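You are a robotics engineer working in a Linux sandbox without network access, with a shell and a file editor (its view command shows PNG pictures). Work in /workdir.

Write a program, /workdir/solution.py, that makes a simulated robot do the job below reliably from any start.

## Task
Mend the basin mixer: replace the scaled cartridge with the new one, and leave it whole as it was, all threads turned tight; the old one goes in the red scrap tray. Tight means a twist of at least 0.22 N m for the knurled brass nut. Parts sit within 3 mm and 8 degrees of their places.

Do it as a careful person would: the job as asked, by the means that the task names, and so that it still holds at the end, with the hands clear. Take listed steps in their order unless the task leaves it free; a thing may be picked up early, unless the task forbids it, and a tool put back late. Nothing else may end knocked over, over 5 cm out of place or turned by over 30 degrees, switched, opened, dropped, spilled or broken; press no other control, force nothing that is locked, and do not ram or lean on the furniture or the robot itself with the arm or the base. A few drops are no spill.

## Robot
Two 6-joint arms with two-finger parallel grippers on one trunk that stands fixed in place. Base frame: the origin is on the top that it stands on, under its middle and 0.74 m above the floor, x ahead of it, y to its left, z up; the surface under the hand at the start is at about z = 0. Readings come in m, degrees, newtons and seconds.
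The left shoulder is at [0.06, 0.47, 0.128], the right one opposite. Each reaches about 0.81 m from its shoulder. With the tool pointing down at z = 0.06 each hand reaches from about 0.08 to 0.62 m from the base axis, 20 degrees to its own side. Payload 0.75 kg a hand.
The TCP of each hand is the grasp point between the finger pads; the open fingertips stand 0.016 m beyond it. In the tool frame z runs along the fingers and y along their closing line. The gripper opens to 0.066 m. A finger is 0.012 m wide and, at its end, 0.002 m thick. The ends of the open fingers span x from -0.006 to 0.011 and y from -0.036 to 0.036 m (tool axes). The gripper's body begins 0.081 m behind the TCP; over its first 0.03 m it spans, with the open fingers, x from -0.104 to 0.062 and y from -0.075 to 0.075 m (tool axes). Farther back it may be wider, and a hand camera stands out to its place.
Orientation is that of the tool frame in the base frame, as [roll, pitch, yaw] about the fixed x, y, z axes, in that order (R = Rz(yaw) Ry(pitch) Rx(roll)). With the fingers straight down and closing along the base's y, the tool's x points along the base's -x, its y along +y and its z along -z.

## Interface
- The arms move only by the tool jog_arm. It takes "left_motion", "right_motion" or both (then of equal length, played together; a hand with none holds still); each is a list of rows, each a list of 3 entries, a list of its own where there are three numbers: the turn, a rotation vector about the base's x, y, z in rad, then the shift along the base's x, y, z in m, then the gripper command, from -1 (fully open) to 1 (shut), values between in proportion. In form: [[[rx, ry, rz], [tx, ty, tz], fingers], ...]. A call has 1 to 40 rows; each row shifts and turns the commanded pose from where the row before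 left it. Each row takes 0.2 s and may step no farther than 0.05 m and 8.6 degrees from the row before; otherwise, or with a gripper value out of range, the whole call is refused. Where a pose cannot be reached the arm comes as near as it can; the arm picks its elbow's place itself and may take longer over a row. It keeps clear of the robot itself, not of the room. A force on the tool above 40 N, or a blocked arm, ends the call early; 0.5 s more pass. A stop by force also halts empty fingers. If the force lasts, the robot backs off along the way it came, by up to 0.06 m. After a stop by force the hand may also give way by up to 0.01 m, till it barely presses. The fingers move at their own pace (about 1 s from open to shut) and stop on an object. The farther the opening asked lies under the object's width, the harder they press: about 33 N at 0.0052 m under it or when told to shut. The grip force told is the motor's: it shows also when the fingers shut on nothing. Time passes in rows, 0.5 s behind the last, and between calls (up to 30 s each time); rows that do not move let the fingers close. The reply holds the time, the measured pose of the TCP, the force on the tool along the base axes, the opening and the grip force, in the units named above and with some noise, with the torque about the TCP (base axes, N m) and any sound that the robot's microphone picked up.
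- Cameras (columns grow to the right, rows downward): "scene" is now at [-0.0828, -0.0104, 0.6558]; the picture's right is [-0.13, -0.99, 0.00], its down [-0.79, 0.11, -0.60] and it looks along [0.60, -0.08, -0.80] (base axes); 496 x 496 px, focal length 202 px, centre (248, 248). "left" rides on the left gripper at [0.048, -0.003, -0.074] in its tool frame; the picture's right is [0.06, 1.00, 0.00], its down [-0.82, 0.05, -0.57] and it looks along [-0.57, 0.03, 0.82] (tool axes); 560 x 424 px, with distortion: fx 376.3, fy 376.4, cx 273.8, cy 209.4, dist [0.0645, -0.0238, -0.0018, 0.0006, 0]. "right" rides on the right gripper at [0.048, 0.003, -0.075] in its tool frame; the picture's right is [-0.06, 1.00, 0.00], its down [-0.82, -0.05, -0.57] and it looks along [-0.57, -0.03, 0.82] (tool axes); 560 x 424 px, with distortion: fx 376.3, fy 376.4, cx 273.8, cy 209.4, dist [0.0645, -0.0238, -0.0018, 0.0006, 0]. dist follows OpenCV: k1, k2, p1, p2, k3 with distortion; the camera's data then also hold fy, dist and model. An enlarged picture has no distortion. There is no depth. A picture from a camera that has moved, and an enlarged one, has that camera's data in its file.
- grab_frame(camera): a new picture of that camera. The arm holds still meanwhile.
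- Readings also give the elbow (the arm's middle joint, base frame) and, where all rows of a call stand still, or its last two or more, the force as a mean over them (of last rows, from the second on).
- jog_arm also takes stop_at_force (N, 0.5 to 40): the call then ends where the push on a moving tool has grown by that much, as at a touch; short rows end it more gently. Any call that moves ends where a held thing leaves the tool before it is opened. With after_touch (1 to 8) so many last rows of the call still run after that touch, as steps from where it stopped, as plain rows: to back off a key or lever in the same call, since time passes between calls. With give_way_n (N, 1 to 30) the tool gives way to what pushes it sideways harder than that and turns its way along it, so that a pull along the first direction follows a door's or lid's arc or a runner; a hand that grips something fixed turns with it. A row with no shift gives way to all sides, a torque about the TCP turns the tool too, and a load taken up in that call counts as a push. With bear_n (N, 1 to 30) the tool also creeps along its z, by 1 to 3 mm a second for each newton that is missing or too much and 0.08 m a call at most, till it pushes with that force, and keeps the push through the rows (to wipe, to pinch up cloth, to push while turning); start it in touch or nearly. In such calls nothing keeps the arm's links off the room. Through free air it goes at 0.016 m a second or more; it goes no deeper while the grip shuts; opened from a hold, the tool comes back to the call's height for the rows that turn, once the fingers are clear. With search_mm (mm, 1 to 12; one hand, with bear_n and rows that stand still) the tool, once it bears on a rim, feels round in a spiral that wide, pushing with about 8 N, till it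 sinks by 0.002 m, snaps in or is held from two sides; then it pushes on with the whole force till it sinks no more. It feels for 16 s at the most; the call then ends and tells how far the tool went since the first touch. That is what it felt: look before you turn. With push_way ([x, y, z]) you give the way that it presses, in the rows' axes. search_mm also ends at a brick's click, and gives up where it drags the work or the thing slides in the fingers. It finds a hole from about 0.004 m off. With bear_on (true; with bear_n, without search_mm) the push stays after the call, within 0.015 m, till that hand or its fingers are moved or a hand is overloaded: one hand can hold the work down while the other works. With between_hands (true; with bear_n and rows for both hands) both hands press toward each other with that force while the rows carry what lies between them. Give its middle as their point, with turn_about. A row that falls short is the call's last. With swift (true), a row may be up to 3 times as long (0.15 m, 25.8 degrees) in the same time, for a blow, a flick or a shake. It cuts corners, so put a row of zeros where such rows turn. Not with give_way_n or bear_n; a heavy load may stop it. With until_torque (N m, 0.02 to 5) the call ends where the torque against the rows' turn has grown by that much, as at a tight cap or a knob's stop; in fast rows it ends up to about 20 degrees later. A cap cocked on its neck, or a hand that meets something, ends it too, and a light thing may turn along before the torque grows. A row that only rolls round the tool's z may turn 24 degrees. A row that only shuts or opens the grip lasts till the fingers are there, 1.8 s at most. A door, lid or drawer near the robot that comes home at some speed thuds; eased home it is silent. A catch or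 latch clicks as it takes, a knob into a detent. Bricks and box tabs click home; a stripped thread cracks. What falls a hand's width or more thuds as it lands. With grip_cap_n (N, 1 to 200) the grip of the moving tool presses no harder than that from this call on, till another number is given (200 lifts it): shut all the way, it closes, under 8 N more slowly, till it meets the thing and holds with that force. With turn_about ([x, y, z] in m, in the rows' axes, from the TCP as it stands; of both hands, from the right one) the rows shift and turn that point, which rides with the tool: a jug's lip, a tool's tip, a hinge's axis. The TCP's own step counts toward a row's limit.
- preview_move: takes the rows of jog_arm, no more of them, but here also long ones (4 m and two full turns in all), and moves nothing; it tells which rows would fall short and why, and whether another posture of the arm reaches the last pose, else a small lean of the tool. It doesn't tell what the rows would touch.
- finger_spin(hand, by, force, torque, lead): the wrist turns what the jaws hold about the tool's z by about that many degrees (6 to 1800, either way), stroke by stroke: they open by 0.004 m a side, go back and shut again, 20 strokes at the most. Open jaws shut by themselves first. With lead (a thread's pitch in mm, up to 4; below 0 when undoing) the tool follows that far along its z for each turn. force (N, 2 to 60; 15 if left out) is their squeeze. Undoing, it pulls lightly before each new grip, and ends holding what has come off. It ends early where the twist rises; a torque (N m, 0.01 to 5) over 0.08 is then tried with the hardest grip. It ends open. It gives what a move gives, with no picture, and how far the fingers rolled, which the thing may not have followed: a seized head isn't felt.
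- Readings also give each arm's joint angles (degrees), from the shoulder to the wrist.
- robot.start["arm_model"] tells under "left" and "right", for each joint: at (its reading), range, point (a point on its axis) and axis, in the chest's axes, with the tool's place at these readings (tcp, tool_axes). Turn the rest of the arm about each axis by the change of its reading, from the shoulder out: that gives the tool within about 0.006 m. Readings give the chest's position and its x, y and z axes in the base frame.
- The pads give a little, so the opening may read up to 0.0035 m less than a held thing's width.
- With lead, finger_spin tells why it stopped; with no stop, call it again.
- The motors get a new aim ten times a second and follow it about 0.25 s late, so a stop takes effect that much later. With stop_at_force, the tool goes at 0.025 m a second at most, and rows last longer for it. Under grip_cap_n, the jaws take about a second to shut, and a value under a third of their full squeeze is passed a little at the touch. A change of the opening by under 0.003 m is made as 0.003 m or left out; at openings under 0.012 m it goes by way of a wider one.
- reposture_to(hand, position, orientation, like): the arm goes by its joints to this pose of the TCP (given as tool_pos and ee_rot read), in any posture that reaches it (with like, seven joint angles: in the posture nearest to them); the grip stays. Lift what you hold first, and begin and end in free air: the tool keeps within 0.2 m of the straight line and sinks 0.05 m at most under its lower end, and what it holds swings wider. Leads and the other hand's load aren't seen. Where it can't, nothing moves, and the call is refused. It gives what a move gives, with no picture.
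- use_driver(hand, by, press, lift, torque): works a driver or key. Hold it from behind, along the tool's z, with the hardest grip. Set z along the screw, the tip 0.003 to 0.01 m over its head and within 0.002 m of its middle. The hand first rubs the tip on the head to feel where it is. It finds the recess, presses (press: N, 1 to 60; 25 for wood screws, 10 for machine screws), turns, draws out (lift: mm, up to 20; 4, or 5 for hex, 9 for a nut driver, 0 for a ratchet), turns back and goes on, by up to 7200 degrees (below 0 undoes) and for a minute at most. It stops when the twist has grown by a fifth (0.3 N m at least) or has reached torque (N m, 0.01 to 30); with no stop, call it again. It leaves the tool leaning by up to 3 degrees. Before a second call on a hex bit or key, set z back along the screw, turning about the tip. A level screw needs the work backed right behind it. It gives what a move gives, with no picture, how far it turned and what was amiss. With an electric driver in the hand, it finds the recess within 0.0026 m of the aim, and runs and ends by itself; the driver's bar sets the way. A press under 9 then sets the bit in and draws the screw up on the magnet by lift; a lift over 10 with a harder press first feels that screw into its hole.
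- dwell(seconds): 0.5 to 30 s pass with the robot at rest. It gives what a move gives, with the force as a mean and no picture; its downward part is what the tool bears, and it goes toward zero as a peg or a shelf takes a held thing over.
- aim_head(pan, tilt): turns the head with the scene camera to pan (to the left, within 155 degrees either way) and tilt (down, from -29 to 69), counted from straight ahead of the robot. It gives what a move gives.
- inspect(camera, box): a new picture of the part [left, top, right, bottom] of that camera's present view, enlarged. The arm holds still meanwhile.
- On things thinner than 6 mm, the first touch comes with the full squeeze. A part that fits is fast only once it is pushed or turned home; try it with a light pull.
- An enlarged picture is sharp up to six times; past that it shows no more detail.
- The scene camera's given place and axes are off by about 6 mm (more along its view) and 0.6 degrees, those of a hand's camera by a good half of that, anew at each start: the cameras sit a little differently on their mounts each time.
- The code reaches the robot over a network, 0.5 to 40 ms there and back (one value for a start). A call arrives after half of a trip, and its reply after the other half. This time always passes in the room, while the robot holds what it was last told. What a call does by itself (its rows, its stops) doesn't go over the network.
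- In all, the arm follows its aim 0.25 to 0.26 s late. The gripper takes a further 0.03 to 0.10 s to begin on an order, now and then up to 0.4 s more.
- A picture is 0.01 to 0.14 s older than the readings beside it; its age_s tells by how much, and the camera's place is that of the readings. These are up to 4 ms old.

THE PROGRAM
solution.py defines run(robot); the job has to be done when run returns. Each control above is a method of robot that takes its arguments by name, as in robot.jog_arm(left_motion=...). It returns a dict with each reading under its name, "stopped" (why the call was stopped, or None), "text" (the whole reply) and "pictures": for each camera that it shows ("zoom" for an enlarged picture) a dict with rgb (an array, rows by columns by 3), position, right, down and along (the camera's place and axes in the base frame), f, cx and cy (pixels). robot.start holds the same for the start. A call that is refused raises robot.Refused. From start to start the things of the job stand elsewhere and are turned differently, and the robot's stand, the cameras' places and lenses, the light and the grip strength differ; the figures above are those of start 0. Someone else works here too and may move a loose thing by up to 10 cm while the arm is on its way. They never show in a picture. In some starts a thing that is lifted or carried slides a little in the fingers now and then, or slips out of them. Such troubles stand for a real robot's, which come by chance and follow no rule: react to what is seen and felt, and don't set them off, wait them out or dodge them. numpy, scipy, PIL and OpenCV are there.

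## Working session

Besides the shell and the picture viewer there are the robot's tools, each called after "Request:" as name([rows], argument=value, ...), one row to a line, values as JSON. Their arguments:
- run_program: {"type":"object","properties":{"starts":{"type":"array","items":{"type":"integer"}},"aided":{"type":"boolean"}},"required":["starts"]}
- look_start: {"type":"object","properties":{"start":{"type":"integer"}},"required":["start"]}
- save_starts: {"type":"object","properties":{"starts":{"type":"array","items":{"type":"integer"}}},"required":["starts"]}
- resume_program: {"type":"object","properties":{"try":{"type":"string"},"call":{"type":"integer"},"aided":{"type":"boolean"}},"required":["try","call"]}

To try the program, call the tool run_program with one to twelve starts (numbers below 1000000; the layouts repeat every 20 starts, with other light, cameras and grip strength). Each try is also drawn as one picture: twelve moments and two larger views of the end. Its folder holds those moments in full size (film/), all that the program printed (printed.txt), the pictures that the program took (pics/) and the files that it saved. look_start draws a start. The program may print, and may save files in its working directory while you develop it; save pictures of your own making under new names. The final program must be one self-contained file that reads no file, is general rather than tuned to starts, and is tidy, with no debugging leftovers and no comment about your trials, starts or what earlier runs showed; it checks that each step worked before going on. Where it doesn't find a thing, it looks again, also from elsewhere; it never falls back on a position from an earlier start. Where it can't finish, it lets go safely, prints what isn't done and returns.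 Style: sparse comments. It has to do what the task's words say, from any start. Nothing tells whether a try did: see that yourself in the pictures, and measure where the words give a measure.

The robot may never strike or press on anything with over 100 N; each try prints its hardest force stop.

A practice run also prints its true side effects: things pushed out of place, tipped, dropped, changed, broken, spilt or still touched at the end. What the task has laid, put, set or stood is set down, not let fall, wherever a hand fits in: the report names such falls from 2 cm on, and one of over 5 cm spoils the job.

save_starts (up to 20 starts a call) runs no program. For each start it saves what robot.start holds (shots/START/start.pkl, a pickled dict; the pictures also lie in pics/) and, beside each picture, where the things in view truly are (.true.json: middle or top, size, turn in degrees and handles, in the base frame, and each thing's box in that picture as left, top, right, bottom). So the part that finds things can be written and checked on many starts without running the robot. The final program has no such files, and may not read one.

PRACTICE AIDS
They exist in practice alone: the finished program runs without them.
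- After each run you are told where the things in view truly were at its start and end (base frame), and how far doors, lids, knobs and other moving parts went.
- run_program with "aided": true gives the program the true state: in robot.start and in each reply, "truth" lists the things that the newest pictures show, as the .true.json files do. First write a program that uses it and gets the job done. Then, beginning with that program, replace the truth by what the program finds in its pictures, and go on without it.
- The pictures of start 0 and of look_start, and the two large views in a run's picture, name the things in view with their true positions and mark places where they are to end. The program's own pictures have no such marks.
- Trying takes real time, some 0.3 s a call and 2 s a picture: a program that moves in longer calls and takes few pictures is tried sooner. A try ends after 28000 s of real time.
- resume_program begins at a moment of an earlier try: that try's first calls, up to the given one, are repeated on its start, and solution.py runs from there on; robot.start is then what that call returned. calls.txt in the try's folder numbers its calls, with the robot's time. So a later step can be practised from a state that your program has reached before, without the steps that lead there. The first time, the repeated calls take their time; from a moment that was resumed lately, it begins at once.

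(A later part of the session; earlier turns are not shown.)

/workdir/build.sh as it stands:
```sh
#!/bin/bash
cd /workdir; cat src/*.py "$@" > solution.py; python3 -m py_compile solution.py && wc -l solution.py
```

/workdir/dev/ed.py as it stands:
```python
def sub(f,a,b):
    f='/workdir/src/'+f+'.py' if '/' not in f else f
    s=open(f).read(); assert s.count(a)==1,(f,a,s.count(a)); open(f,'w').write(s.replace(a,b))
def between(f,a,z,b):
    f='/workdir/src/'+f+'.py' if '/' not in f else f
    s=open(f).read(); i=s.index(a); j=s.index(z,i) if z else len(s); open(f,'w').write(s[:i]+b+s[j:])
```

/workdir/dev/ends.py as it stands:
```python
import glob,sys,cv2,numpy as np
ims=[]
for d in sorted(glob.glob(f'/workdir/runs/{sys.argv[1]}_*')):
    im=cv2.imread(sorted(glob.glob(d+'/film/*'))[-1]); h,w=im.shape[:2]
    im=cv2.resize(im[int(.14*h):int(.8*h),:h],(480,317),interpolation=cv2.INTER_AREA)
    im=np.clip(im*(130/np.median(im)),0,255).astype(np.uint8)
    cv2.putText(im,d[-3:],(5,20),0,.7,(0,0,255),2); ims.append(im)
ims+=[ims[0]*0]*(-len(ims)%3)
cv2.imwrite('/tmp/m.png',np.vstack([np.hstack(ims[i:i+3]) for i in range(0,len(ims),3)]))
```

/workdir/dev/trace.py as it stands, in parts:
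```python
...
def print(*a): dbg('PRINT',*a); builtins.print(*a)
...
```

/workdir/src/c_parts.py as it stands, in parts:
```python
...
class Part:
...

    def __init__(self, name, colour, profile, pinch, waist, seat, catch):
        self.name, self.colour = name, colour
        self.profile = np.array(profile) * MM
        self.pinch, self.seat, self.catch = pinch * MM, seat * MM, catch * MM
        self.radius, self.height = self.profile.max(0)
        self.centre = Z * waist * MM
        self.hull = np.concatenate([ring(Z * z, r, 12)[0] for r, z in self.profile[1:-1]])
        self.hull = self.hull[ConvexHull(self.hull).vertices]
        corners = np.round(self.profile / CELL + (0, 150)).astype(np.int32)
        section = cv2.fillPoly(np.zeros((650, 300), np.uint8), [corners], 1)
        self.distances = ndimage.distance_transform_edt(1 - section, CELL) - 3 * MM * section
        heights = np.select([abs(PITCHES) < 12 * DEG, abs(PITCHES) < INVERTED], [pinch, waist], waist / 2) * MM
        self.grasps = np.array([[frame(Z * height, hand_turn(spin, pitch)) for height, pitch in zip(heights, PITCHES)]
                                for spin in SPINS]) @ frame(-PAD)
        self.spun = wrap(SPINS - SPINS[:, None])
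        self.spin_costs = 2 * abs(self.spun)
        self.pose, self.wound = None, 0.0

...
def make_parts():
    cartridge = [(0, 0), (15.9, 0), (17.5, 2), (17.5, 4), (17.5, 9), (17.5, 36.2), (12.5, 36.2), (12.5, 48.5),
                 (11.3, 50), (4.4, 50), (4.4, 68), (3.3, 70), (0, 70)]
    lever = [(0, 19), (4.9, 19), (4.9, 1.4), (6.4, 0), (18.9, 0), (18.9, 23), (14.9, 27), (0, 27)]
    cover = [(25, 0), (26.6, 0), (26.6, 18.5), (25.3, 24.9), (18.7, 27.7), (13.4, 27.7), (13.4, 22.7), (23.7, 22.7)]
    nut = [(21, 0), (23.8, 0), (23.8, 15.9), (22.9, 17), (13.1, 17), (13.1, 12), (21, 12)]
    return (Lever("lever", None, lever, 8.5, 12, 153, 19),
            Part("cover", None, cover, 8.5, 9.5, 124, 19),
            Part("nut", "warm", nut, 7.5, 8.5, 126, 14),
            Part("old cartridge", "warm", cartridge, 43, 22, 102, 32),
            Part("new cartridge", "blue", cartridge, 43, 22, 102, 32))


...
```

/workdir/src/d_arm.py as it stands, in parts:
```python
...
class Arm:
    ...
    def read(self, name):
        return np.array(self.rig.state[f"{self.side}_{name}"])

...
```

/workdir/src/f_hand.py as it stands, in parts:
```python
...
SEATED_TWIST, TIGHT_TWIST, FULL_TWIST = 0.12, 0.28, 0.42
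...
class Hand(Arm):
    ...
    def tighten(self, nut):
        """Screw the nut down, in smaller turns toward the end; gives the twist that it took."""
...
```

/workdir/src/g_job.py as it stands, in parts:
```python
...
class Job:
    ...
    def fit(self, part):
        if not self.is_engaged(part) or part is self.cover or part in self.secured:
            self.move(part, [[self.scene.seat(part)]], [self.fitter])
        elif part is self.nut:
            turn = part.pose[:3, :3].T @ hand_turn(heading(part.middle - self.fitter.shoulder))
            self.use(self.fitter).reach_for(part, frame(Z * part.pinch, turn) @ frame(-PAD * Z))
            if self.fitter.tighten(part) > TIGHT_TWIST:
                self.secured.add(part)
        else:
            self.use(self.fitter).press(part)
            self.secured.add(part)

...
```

```bash
cd /workdir && cat > /tmp/e.py <<'E'
exec(open('/workdir/dev/ed.py').read())
sub('c_parts','pinch, waist, seat, catch):','pinch, waist, seat, catch, spin_cost=2):')
sub('c_parts','self.spin_costs = 2 * abs(self.spun)','self.spin_costs = spin_cost * abs(self.spun)')
sub('c_parts','cover, 8.5, 9.5, 124, 19),','cover, 8.5, 9.5, 124, 19, spin_cost=20),')
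sub('g_job','''            if self.fitter.tighten(part) > TIGHT_TWIST:
''','''            twist = self.fitter.tighten(part)
            print(f"The nut took a twist of {twist:.2f} N m.")
            if twist > TIGHT_TWIST:
''')
E
python3 /tmp/e.py && ./build.sh && OMP_NUM_THREADS=1 python3 -u dev/fake.py 4 12 | cut -c1-200; rm -rf bak/src_033; cp -r src bak/src_033
```

```text
1701 solution.py
The nut took a twist of 0.44 N m.
4 [5, 8] 385 1523 11s L:lev(0.20,0.12)t5r23 L:cov(0.20,0.10)t5r-125 L:nut(0.20,0.10)t0r-83 L:old(0.20,0.10)t0r6 R:old(0.22,-0.03)t0r55 L:new(0.32,-0.05)t5r27 L:nut(0.31,0.21)t0r-69 L:nut(0.20,0.10)t0r
The nut took a twist of 0.44 N m.
12 [6, 8] 382 1570 5s L:lev(0.25,0.07)t5r26 L:cov(0.25,0.05)t5r-138 L:nut(0.25,0.05)t0r25 R:old(0.25,0.05)t5r-6 L:new(0.16,-0.11)t5r-5 L:nut(0.13,0.09)t0r5 L:nut(0.25,0.05)t0r-0 L:cov(0.25,0.24)t5r-11
```

Request:
run_program(starts=[316,317,318,319,320,321,322,323,324,325,326,327])

```text
start 316: the program ran to its end; ended at 680 s after 584 calls; force stops 0; side effects: none; picture: runs/033_start316/film.png
truly, at the start (base frame, m): new cartridge middle [0.214, -0.142, 0.035], turned -88.0 degrees; chrome cover middle [0.255, 0.05, 0.138], turned -90.0 degrees; mixer lever middle [0.255, 0.084, 0.167], turned -90.0 degrees; red scrap tray top [0.341, -0.215, 0.004], turned -80.0 degrees; red scrap tray middle [0.341, -0.215, 0.014], turned -80.0 degrees; mixer leaflet middle [0.573, -0.075, 0.133], turned -81.0 degrees
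truly, at the end (base frame, m): chrome cover middle [0.255, 0.05, 0.138], turned -91.0 degrees; mixer lever middle [0.255, 0.084, 0.167], turned -90.0 degrees; scaled cartridge middle [0.341, -0.216, 0.039], turned -90.0 degrees; red scrap tray top [0.341, -0.215, 0.004], turned -80.0 degrees; red scrap tray middle [0.341, -0.215, 0.014], turned -80.0 degrees
The nut took a twist of 0.48 N m.
The mixer is mended.

start 317: the program ran to its end; ended at 747 s after 645 calls; force stops 0; side effects: none; picture: runs/033_start317/film.png
truly, at the start (base frame, m): new cartridge middle [0.206, -0.017, 0.035], turned 164.0 degrees; chrome cover middle [0.305, 0.1, 0.138], turned -90.0 degrees; mixer lever middle [0.305, 0.135, 0.167], turned -90.0 degrees; red scrap tray top [0.456, -0.106, 0.004], turned 126.0 degrees; mixer leaflet middle [0.533, 0.223, 0.133], turned -102.0 degrees
truly, at the end (base frame, m): chrome cover middle [0.305, 0.101, 0.138], turned -91.0 degrees; mixer lever middle [0.305, 0.135, 0.167], turned -90.0 degrees; scaled cartridge middle [0.457, -0.109, 0.039], turned -89.0 degrees; red scrap tray top [0.456, -0.106, 0.004], turned 126.0 degrees; mixer leaflet middle [0.533, 0.223, 0.133], turned -102.0 degrees
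The nut took a twist of 0.46 N m.
The mixer is mended.

start 318: the program ran to its end; ended at 736 s after 625 calls; force stops 0; side effects: none; picture: runs/033_start318/film.png
truly, at the start (base frame, m): new cartridge middle [0.468, 0.125, 0.035], turned 82.0 degrees; chrome cover middle [0.305, 0.1, 0.138], turned -90.0 degrees; mixer lever middle [0.305, 0.134, 0.167], turned -90.0 degrees; red scrap tray top [0.25, -0.142, 0.004], turned 101.0 degrees; red scrap tray middle [0.25, -0.142, 0.014], turned 101.0 degrees; mixer leaflet middle [0.651, 0.007, 0.133], turned -93.0 degrees
truly, at the end (base frame, m): new cartridge middle [0.305, 0.1, 0.137], turned 82.0 degrees; chrome cover middle [0.304, 0.1, 0.138], turned -90.0 degrees; mixer lever middle [0.305, 0.134, 0.167], turned -89.0 degrees; scaled cartridge middle [0.251, -0.146, 0.039], turned -91.0 degrees; red scrap tray top [0.25, -0.142, 0.004], turned 101.0 degrees; red scrap tray middle [0.25, -0.142, 0.014], turned 101.0 degrees
The nut took a twist of 0.47 N m.
The mixer is mended.

start 319: the program ran to its end; ended at 650 s after 562 calls; force stops 0; side effects: none; picture: runs/033_start319/film.png
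truly, at the start (base frame, m): new cartridge middle [0.2, 0.04, 0.035], turned -119.0 degrees; chrome cover middle [0.305, 0.1, 0.138], turned -90.0 degrees; mixer lever middle [0.305, 0.135, 0.167], turned -90.0 degrees; red scrap tray top [0.321, -0.082, 0.004], turned 169.0 degrees; mixer leaflet middle [0.628, 0.027, 0.133], turned -88.0 degrees
truly, at the end (base frame, m): chrome cover middle [0.304, 0.1, 0.138], turned -91.0 degrees; mixer lever middle [0.305, 0.135, 0.167], turned -90.0 degrees; scaled cartridge middle [0.321, -0.084, 0.039], turned -90.0 degrees; red scrap tray top [0.321, -0.082, 0.004], turned 169.0 degrees
The nut took a twist of 0.44 N m.
The mixer is mended.

start 320: the program ran to its end; ended at 893 s after 666 calls; force stops 0; side effects: none; picture: runs/033_start320/film.png
truly, at the start (base frame, m): new cartridge middle [0.222, 0.197, 0.035], turned 33.0 degrees; chrome cover middle [0.305, 0.1, 0.138], turned -90.0 degrees; mixer lever middle [0.305, 0.135, 0.167], turned -90.0 degrees; red scrap tray top [0.325, -0.084, 0.004], turned 122.0 degrees; mixer leaflet middle [0.592, 0.207, 0.133], turned -75.0 degrees; red scrap tray middle [0.325, -0.084, 0.014], turned 122.0 degrees
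truly, at the end (base frame, m): chrome cover middle [0.305, 0.101, 0.138], turned -89.0 degrees; mixer lever middle [0.304, 0.134, 0.167], turned -88.0 degrees; scaled cartridge middle [0.316, -0.069, 0.039], turned -91.0 degrees; red scrap tray top [0.325, -0.084, 0.004], turned 122.0 degrees
The nut took a twist of 0.48 N m.
The lever: it slipped out of the fingers; trying again.
The mixer is mended.

start 321: the program ran to its end; ended at 727 s after 660 calls; force stops 0; side effects: none; picture: runs/033_start321/film.png
truly, at the start (base frame, m): new cartridge middle [0.224, -0.046, 0.035], turned -108.0 degrees; chrome cover middle [0.255, 0.1, 0.138], turned -90.0 degrees; mixer lever middle [0.255, 0.134, 0.167], turned -90.0 degrees; red scrap tray top [0.317, -0.141, 0.004], turned 6.0 degrees; red scrap tray middle [0.317, -0.141, 0.014], turned 6.0 degrees; mixer leaflet middle [0.595, 0.071, 0.133], turned -72.0 degrees
truly, at the end (base frame, m): chrome cover middle [0.255, 0.1, 0.138], turned -90.0 degrees; mixer lever middle [0.255, 0.134, 0.167], turned -90.0 degrees; scaled cartridge middle [0.316, -0.142, 0.039], turned -89.0 degrees; red scrap tray top [0.317, -0.141, 0.004], turned 6.0 degrees; red scrap tray middle [0.317, -0.141, 0.014], turned 6.0 degrees
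The nut took a twist of 0.48 N m.
The mixer is mended.

start 322: the program ran to its end; ended at 756 s after 671 calls; force stops 0; side effects: none; picture: runs/033_start322/film.png
truly, at the start (base frame, m): new cartridge middle [0.141, -0.145, 0.035], turned -60.0 degrees; chrome cover middle [0.305, 0.05, 0.138], turned -90.0 degrees; mixer lever middle [0.305, 0.084, 0.167], turned -90.0 degrees; red scrap tray top [0.37, -0.125, 0.004], turned 111.0 degrees; red scrap tray middle [0.37, -0.125, 0.014], turned 111.0 degrees; mixer leaflet middle [0.605, -0.032, 0.133], turned -79.0 degrees
truly, at the end (base frame, m): chrome cover middle [0.304, 0.05, 0.138], turned -91.0 degrees; mixer lever middle [0.305, 0.084, 0.167], turned -89.0 degrees; scaled cartridge middle [0.37, -0.124, 0.039], turned -89.0 degrees; red scrap tray top [0.37, -0.125, 0.004], turned 111.0 degrees
The nut took a twist of 0.45 N m.
The mixer is mended.

start 323: the program ran to its end; ended at 717 s after 608 calls; force stops 0; side effects: none; picture: runs/033_start323/film.png
truly, at the start (base frame, m): new cartridge middle [0.166, -0.062, 0.035], turned 51.0 degrees; chrome cover middle [0.305, 0.1, 0.138], turned -90.0 degrees; mixer lever middle [0.305, 0.134, 0.167], turned -90.0 degrees; red scrap tray top [0.354, -0.111, 0.004], turned -179.0 degrees; red scrap tray middle [0.354, -0.111, 0.014], turned -179.0 degrees; mixer leaflet middle [0.627, 0.039, 0.133], turned -108.0 degrees
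truly, at the end (base frame, m): chrome cover middle [0.305, 0.1, 0.138], turned -90.0 degrees; mixer lever middle [0.305, 0.134, 0.167], turned -90.0 degrees; scaled cartridge middle [0.353, -0.113, 0.039], turned -93.0 degrees; red scrap tray top [0.354, -0.111, 0.004], turned -179.0 degrees
The nut took a twist of 0.44 N m.
The mixer is mended.

start 324: the program ran to its end; ended at 729 s after 652 calls; force stops 0; side effects: none; picture: runs/033_start324/film.png
truly, at the start (base frame, m): new cartridge middle [0.321, -0.055, 0.035], turned 108.0 degrees; chrome cover middle [0.205, 0.1, 0.138], turned -90.0 degrees; mixer lever middle [0.205, 0.134, 0.167], turned -90.0 degrees; red scrap tray top [0.296, -0.193, 0.004], turned -87.0 degrees; red scrap tray middle [0.296, -0.193, 0.014], turned -87.0 degrees; mixer leaflet middle [0.527, 0.071, 0.133], turned -108.0 degrees
truly, at the end (base frame, m): new cartridge middle [0.205, 0.1, 0.137], turned 110.0 degrees; chrome cover middle [0.205, 0.1, 0.138], turned -89.0 degrees; mixer lever middle [0.205, 0.134, 0.167], turned -89.0 degrees; scaled cartridge middle [0.297, -0.195, 0.039], turned -90.0 degrees; red scrap tray top [0.296, -0.193, 0.004], turned -87.0 degrees; red scrap tray middle [0.296, -0.193, 0.014], turned -87.0 degrees
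The nut took a twist of 0.49 N m.
The mixer is mended.

start 325: the program ran to its end; ended at 743 s after 621 calls; force stops 0; side effects: none; picture: runs/033_start325/film.png
truly, at the start (base frame, m): new cartridge middle [0.238, -0.097, 0.035], turned -151.0 degrees; chrome cover middle [0.305, 0.1, 0.138], turned -90.0 degrees; mixer lever middle [0.305, 0.135, 0.167], turned -90.0 degrees; red scrap tray top [0.429, -0.085, 0.004], turned -7.0 degrees; mixer leaflet middle [0.629, 0.199, 0.133], turned -89.0 degrees; red scrap tray middle [0.429, -0.085, 0.014], turned -7.0 degrees
truly, at the end (base frame, m): chrome cover middle [0.304, 0.1, 0.138], turned -91.0 degrees; mixer lever middle [0.304, 0.134, 0.167], turned -88.0 degrees; scaled cartridge middle [0.431, -0.089, 0.039], turned -91.0 degrees; red scrap tray top [0.429, -0.085, 0.004], turned -7.0 degrees
The nut: it is not where it was; trying again.
The nut took a twist of 0.47 N m.
The mixer is mended.

start 326: the program ran to its end; ended at 781 s after 659 calls; force stops 0; side effects: none; picture: runs/033_start326/film.png
truly, at the start (base frame, m): new cartridge middle [0.242, -0.127, 0.035], turned 173.0 degrees; chrome cover middle [0.255, 0.05, 0.138], turned -90.0 degrees; mixer lever middle [0.255, 0.084, 0.167], turned -90.0 degrees; red scrap tray top [0.127, -0.015, 0.004], turned 94.0 degrees; mixer leaflet middle [0.516, -0.078, 0.133], turned -109.0 degrees; red scrap tray middle [0.127, -0.015, 0.014], turned 94.0 degrees
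truly, at the end (base frame, m): chrome cover middle [0.255, 0.05, 0.138], turned -90.0 degrees; mixer lever middle [0.254, 0.084, 0.167], turned -89.0 degrees; scaled cartridge middle [0.127, -0.018, 0.039], turned -90.0 degrees; red scrap tray top [0.127, -0.015, 0.004], turned 94.0 degrees
The nut took a twist of 0.52 N m.
The lever: it is not where it was; trying again.
The mixer is mended.

start 327: the program ran to its end; ended at 809 s after 663 calls; force stops 0; side effects: none; picture: runs/033_start327/film.png
truly, at the start (base frame, m): new cartridge middle [0.169, -0.193, 0.035], turned 16.0 degrees; chrome cover middle [0.305, 0.1, 0.138], turned -90.0 degrees; mixer lever middle [0.305, 0.134, 0.167], turned -90.0 degrees; red scrap tray top [0.393, -0.067, 0.004], turned 84.0 degrees; red scrap tray middle [0.393, -0.067, 0.014], turned 84.0 degrees; mixer leaflet middle [0.668, 0.108, 0.133], turned -93.0 degrees
truly, at the end (base frame, m): chrome cover middle [0.305, 0.1, 0.138], turned -89.0 degrees; mixer lever middle [0.304, 0.134, 0.167], turned -89.0 degrees; scaled cartridge middle [0.395, -0.047, 0.039], turned -61.0 degrees; red scrap tray top [0.393, -0.067, 0.004], turned 84.0 degrees
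The nut took a twist of 0.43 N m.
The lever: the fingers missed it; trying again.
The mixer is mended.
```

Request:
run_program(starts=[328,329,330,331,332,333,334,335,336,337,338,339])

```text
start 328: the program ran to its end; ended at 654 s after 581 calls; force stops 0; side effects: none; picture: runs/034_start328/film.png
truly, at the start (base frame, m): new cartridge middle [0.133, 0.015, 0.035], turned -48.0 degrees; chrome cover middle [0.155, 0.15, 0.138], turned -90.0 degrees; mixer lever middle [0.155, 0.185, 0.167], turned -90.0 degrees; red scrap tray top [0.198, -0.118, 0.004], turned -80.0 degrees; mixer leaflet middle [0.472, 0.07, 0.133], turned -84.0 degrees
truly, at the end (base frame, m): chrome cover middle [0.155, 0.151, 0.138], turned -89.0 degrees; mixer lever middle [0.154, 0.184, 0.167], turned -89.0 degrees; scaled cartridge middle [0.198, -0.118, 0.039], turned -89.0 degrees; red scrap tray top [0.198, -0.118, 0.004], turned -80.0 degrees
The nut took a twist of 0.42 N m.
The mixer is mended.

start 329: the program ran to its end; ended at 741 s after 616 calls; force stops 0; side effects: none; picture: runs/034_start329/film.png
truly, at the start (base frame, m): new cartridge middle [0.148, 0.006, 0.035], turned -120.0 degrees; chrome cover middle [0.255, 0.1, 0.138], turned -90.0 degrees; mixer lever middle [0.255, 0.134, 0.167], turned -90.0 degrees; red scrap tray top [0.292, -0.121, 0.004], turned -65.0 degrees; red scrap tray middle [0.292, -0.121, 0.014], turned -65.0 degrees; mixer leaflet middle [0.528, -0.01, 0.133], turned -89.0 degrees
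truly, at the end (base frame, m): chrome cover middle [0.255, 0.101, 0.138], turned -91.0 degrees; mixer lever middle [0.255, 0.134, 0.167], turned -89.0 degrees; scaled cartridge middle [0.293, -0.121, 0.039], turned -92.0 degrees; red scrap tray top [0.292, -0.121, 0.004], turned -65.0 degrees
The nut took a twist of 0.42 N m.
The mixer is mended.

start 330: the program ran to its end; ended at 672 s after 566 calls; force stops 0; side effects: none; picture: runs/034_start330/film.png
truly, at the start (base frame, m): new cartridge middle [0.324, 0.224, 0.035], turned -108.0 degrees; chrome cover middle [0.255, 0.15, 0.138], turned -90.0 degrees; mixer lever middle [0.255, 0.185, 0.167], turned -90.0 degrees; red scrap tray top [0.354, 0.002, 0.004], turned -115.0 degrees; red scrap tray middle [0.354, 0.002, 0.014], turned -115.0 degrees; mixer leaflet middle [0.591, 0.08, 0.133], turned -90.0 degrees
truly, at the end (base frame, m): new cartridge middle [0.255, 0.15, 0.137], turned -108.0 degrees; chrome cover middle [0.255, 0.151, 0.138], turned -89.0 degrees; mixer lever middle [0.254, 0.184, 0.167], turned -89.0 degrees; scaled cartridge middle [0.355, 0.002, 0.039], turned -92.0 degrees; red scrap tray top [0.355, 0.002, 0.004], turned -115.0 degrees
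The nut took a twist of 0.47 N m.
The mixer is mended.

start 331: the program ran to its end; ended at 738 s after 644 calls; force stops 0; side effects: none; picture: runs/034_start331/film.png
truly, at the start (base frame, m): new cartridge middle [0.21, -0.139, 0.035], turned -61.0 degrees; chrome cover middle [0.305, 0.15, 0.138], turned -90.0 degrees; mixer lever middle [0.305, 0.185, 0.167], turned -90.0 degrees; red scrap tray top [0.474, -0.111, 0.004], turned -64.0 degrees; mixer leaflet middle [0.63, 0.25, 0.133], turned -76.0 degrees
truly, at the end (base frame, m): chrome cover middle [0.305, 0.151, 0.138], turned -90.0 degrees; mixer lever middle [0.304, 0.184, 0.167], turned -88.0 degrees; scaled cartridge middle [0.473, -0.11, 0.039], turned -92.0 degrees; red scrap tray top [0.474, -0.111, 0.004], turned -64.0 degrees
The nut took a twist of 0.49 N m.
The mixer is mended.

start 332: the program ran to its end; ended at 727 s after 607 calls; force stops 0; side effects: none; picture: runs/034_start332/film.png
truly, at the start (base frame, m): new cartridge middle [0.159, -0.109, 0.035], turned -164.0 degrees; chrome cover middle [0.255, 0.05, 0.138], turned -90.0 degrees; mixer lever middle [0.255, 0.084, 0.167], turned -90.0 degrees; red scrap tray top [0.347, -0.141, 0.004], turned -68.0 degrees; red scrap tray middle [0.347, -0.141, 0.014], turned -68.0 degrees; mixer leaflet middle [0.617, -0.06, 0.133], turned -76.0 degrees
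truly, at the end (base frame, m): chrome cover middle [0.255, 0.049, 0.138], turned -90.0 degrees; mixer lever middle [0.254, 0.084, 0.167], turned -88.0 degrees; scaled cartridge middle [0.349, -0.142, 0.039], turned -74.0 degrees; red scrap tray top [0.347, -0.141, 0.004], turned -68.0 degrees; red scrap tray middle [0.347, -0.141, 0.014], turned -68.0 degrees
The nut took a twist of 0.45 N m.
The mixer is mended.

start 333: the program ran to its end; ended at 732 s after 635 calls; force stops 0; side effects: none; picture: runs/034_start333/film.png
truly, at the start (base frame, m): new cartridge middle [0.198, 0.016, 0.035], turned 28.0 degrees; chrome cover middle [0.305, 0.1, 0.138], turned -90.0 degrees; mixer lever middle [0.305, 0.135, 0.167], turned -90.0 degrees; red scrap tray top [0.446, -0.044, 0.004], turned 67.0 degrees; red scrap tray middle [0.446, -0.044, 0.014], turned 67.0 degrees; mixer leaflet middle [0.654, 0.121, 0.133], turned -91.0 degrees
truly, at the end (base frame, m): chrome cover middle [0.305, 0.099, 0.138], turned -89.0 degrees; mixer lever middle [0.304, 0.134, 0.167], turned -88.0 degrees; scaled cartridge middle [0.448, -0.045, 0.039], turned -90.0 degrees; red scrap tray top [0.446, -0.044, 0.004], turned 67.0 degrees
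The nut took a twist of 0.43 N m.
The mixer is mended.

start 334: the program ran to its end; ended at 713 s after 612 calls; force stops 0; side effects: none; picture: runs/034_start334/film.png
truly, at the start (base frame, m): new cartridge middle [0.416, -0.12, 0.035], turned 13.0 degrees; chrome cover middle [0.305, 0.0, 0.138], turned -90.0 degrees; mixer lever middle [0.305, 0.034, 0.167], turned -90.0 degrees; red scrap tray top [0.277, -0.188, 0.004], turned -106.0 degrees; red scrap tray middle [0.277, -0.188, 0.014], turned -106.0 degrees; mixer leaflet middle [0.609, -0.002, 0.133], turned -87.0 degrees
truly, at the end (base frame, m): new cartridge middle [0.305, 0.0, 0.137], turned 11.0 degrees; chrome cover middle [0.304, 0.0, 0.138], turned -91.0 degrees; mixer lever middle [0.305, 0.034, 0.167], turned -89.0 degrees; scaled cartridge middle [0.277, -0.191, 0.039], turned -90.0 degrees; red scrap tray top [0.277, -0.188, 0.004], turned -106.0 degrees; red scrap tray middle [0.277, -0.188, 0.014], turned -106.0 degrees
The nut took a twist of 0.43 N m.
The mixer is mended.

start 335: the program ran to its end; ended at 736 s after 610 calls; force stops 0; side effects: none; picture: runs/034_start335/film.png
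truly, at the start (base frame, m): new cartridge middle [0.384, -0.25, 0.035], turned -8.0 degrees; chrome cover middle [0.305, 0.05, 0.138], turned -90.0 degrees; mixer lever middle [0.305, 0.085, 0.167], turned -90.0 degrees; red scrap tray top [0.246, -0.107, 0.004], turned 159.0 degrees; red scrap tray middle [0.246, -0.107, 0.014], turned 159.0 degrees; mixer leaflet middle [0.601, 0.08, 0.133], turned -106.0 degrees
truly, at the end (base frame, m): chrome cover middle [0.304, 0.05, 0.138], turned -90.0 degrees; mixer lever middle [0.306, 0.084, 0.167], turned -91.0 degrees; scaled cartridge middle [0.248, -0.109, 0.039], turned -89.0 degrees; red scrap tray top [0.246, -0.107, 0.004], turned 159.0 degrees
The nut: it slipped out of the fingers; trying again.
The nut took a twist of 0.43 N m.
The mixer is mended.

start 336: the program ran to its end; ended at 718 s after 617 calls; force stops 0; side effects: none; picture: runs/034_start336/film.png
truly, at the start (base frame, m): new cartridge middle [0.214, -0.142, 0.035], turned -88.0 degrees; chrome cover middle [0.255, 0.05, 0.138], turned -90.0 degrees; mixer lever middle [0.255, 0.084, 0.167], turned -90.0 degrees; red scrap tray top [0.341, -0.215, 0.004], turned -80.0 degrees; red scrap tray middle [0.341, -0.215, 0.014], turned -80.0 degrees; mixer leaflet middle [0.573, -0.075, 0.133], turned -81.0 degrees
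truly, at the end (base frame, m): chrome cover middle [0.255, 0.05, 0.138], turned -91.0 degrees; mixer lever middle [0.254, 0.084, 0.167], turned -88.0 degrees; scaled cartridge middle [0.34, -0.216, 0.039], turned -90.0 degrees; red scrap tray top [0.341, -0.215, 0.004], turned -80.0 degrees; red scrap tray middle [0.341, -0.215, 0.014], turned -80.0 degrees
The nut took a twist of 0.48 N m.
The mixer is mended.

start 337: the program ran to its end; ended at 751 s after 644 calls; force stops 0; side effects: none; picture: runs/034_start337/film.png
truly, at the start (base frame, m): new cartridge middle [0.206, -0.017, 0.035], turned 164.0 degrees; chrome cover middle [0.305, 0.1, 0.138], turned -90.0 degrees; mixer lever middle [0.305, 0.134, 0.167], turned -90.0 degrees; red scrap tray top [0.456, -0.106, 0.004], turned 126.0 degrees; mixer leaflet middle [0.533, 0.222, 0.133], turned -102.0 degrees; red scrap tray middle [0.456, -0.106, 0.014], turned 126.0 degrees
truly, at the end (base frame, m): chrome cover middle [0.305, 0.101, 0.138], turned -91.0 degrees; mixer lever middle [0.305, 0.134, 0.167], turned -90.0 degrees; scaled cartridge middle [0.456, -0.108, 0.039], turned -90.0 degrees; red scrap tray top [0.456, -0.106, 0.004], turned 126.0 degrees; mixer leaflet middle [0.533, 0.222, 0.133], turned -102.0 degrees
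The nut took a twist of 0.45 N m.
The mixer is mended.

start 338: the program ran to its end; ended at 781 s after 664 calls; force stops 0; side effects: none; picture: runs/034_start338/film.png
truly, at the start (base frame, m): new cartridge middle [0.468, 0.125, 0.035], turned 82.0 degrees; chrome cover middle [0.305, 0.1, 0.138], turned -90.0 degrees; mixer lever middle [0.305, 0.134, 0.167], turned -90.0 degrees; red scrap tray top [0.25, -0.142, 0.004], turned 101.0 degrees; red scrap tray middle [0.25, -0.142, 0.014], turned 101.0 degrees; mixer leaflet middle [0.651, 0.007, 0.133], turned -93.0 degrees
truly, at the end (base frame, m): new cartridge middle [0.305, 0.1, 0.137], turned 81.0 degrees; chrome cover middle [0.305, 0.1, 0.138], turned -89.0 degrees; mixer lever middle [0.304, 0.134, 0.167], turned -89.0 degrees; scaled cartridge middle [0.251, -0.144, 0.039], turned -76.0 degrees; red scrap tray top [0.25, -0.142, 0.004], turned 101.0 degrees; red scrap tray middle [0.25, -0.142, 0.014], turned 101.0 degrees
The old cartridge: it slipped out of the fingers; trying again.
The nut took a twist of 0.43 N m.
The mixer is mended.

start 339: the program ran to its end; ended at 648 s after 566 calls; force stops 0; side effects: none; picture: runs/034_start339/film.png
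truly, at the start (base frame, m): new cartridge middle [0.2, 0.04, 0.035], turned -119.0 degrees; chrome cover middle [0.305, 0.1, 0.138], turned -90.0 degrees; mixer lever middle [0.305, 0.134, 0.167], turned -90.0 degrees; red scrap tray top [0.321, -0.082, 0.004], turned 169.0 degrees; red scrap tray middle [0.321, -0.082, 0.014], turned 169.0 degrees; mixer leaflet middle [0.628, 0.027, 0.133], turned -88.0 degrees
truly, at the end (base frame, m): chrome cover middle [0.304, 0.1, 0.138], turned -91.0 degrees; mixer lever middle [0.304, 0.134, 0.167], turned -88.0 degrees; scaled cartridge middle [0.322, -0.083, 0.039], turned -91.0 degrees; red scrap tray top [0.321, -0.082, 0.004], turned 169.0 degrees
The nut took a twist of 0.49 N m.
The mixer is mended.
```

```bash
cd /workdir; python3 dev/ends.py 033 && cp /tmp/m.png /tmp/m33.png && python3 dev/ends.py 034; cmp solution.py runs/034_start339/solution.py && echo same; grep -n -i 'truth\|open(\|pickle\|dbg\|import os' solution.py; awk 'length>120' solution.py; grep -n 'print(' solution.py
```

```text
same
1530:                print(f"The {part.name}: {trouble}; trying again.")
1613:            print(f"The nut took a twist of {twist:.2f} N m.")
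1696:        print(f"Stopped: {trouble}. Not done: {'; '.join(name for name, _ in steps)}.")
1701:        print("The mixer is mended.")
```

View /tmp/m33.png

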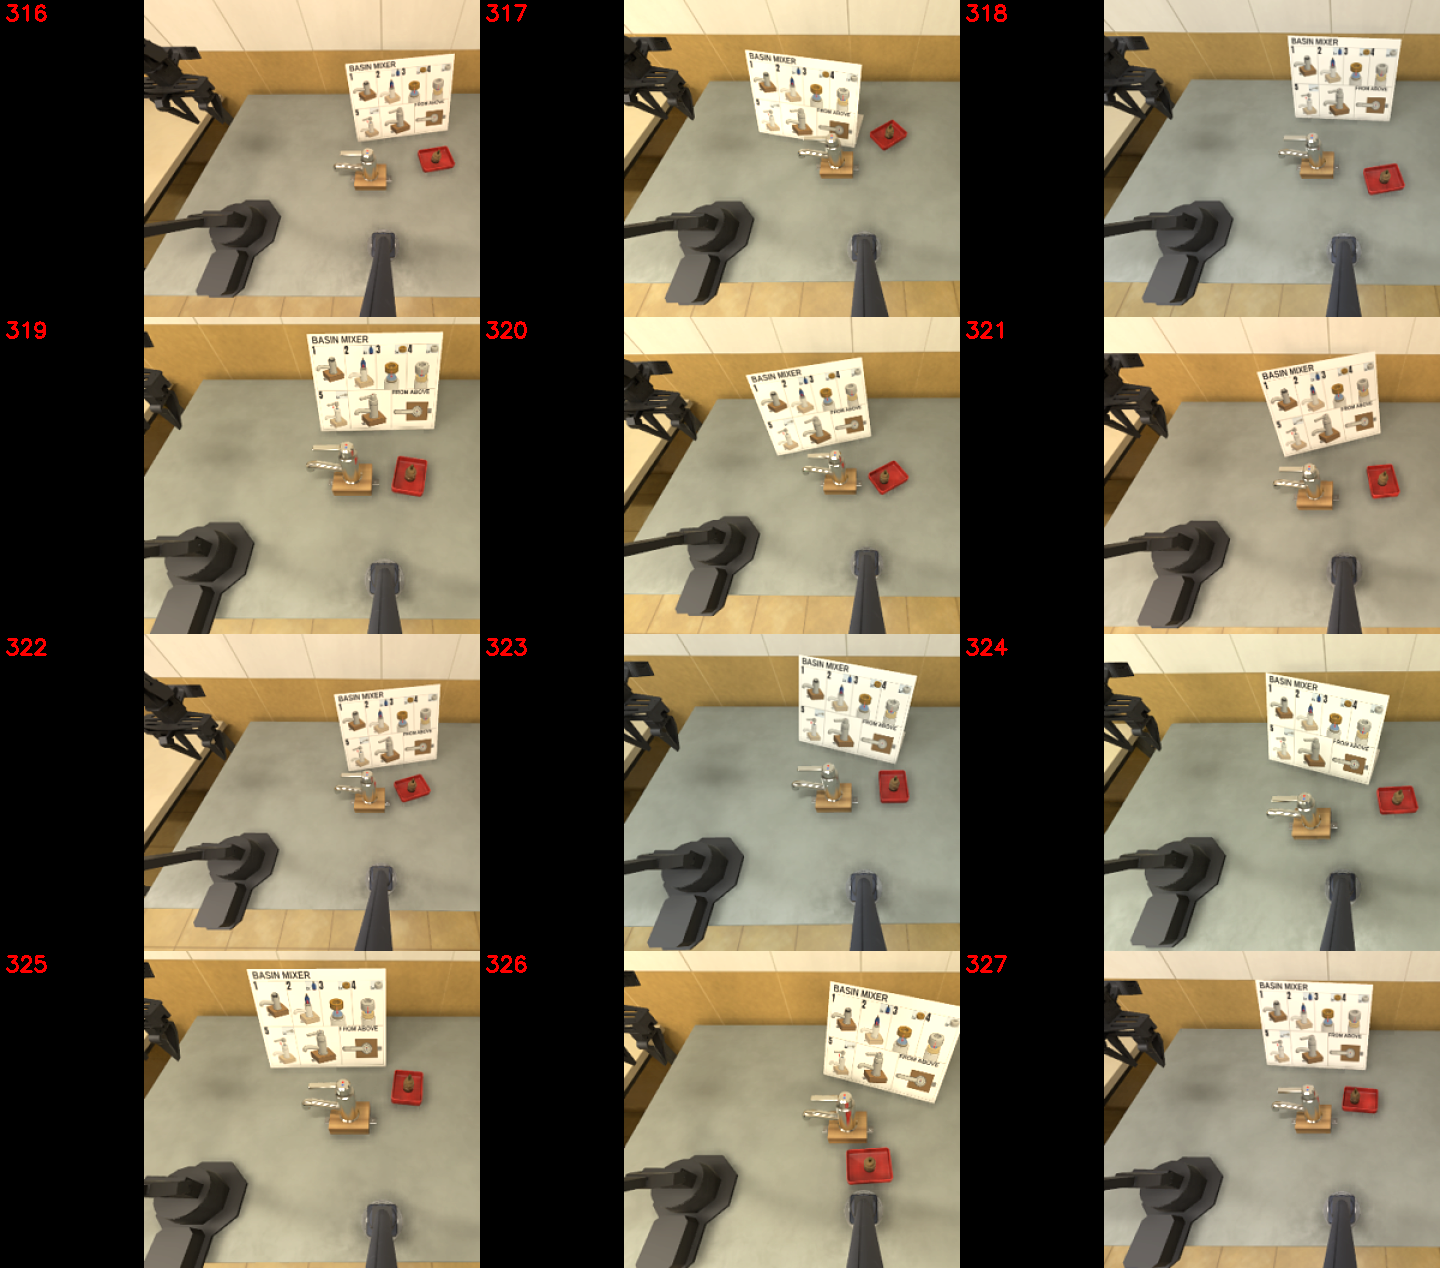

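View /tmp/m.png

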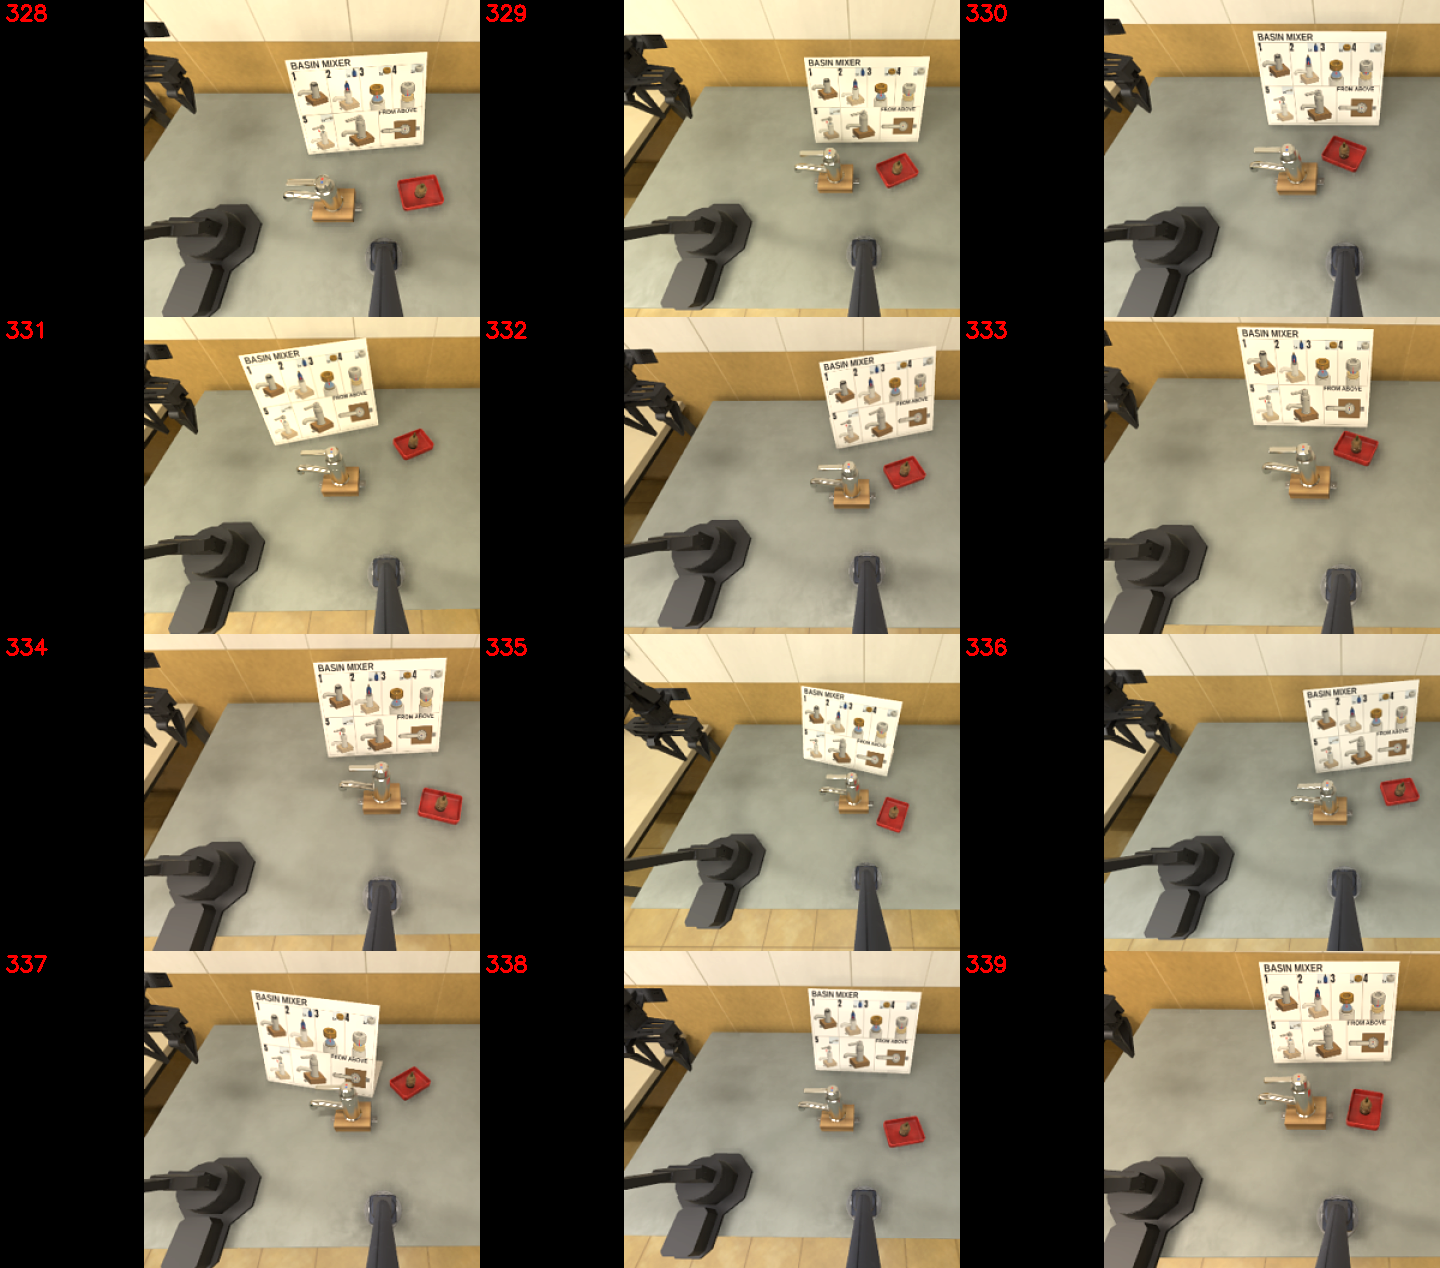

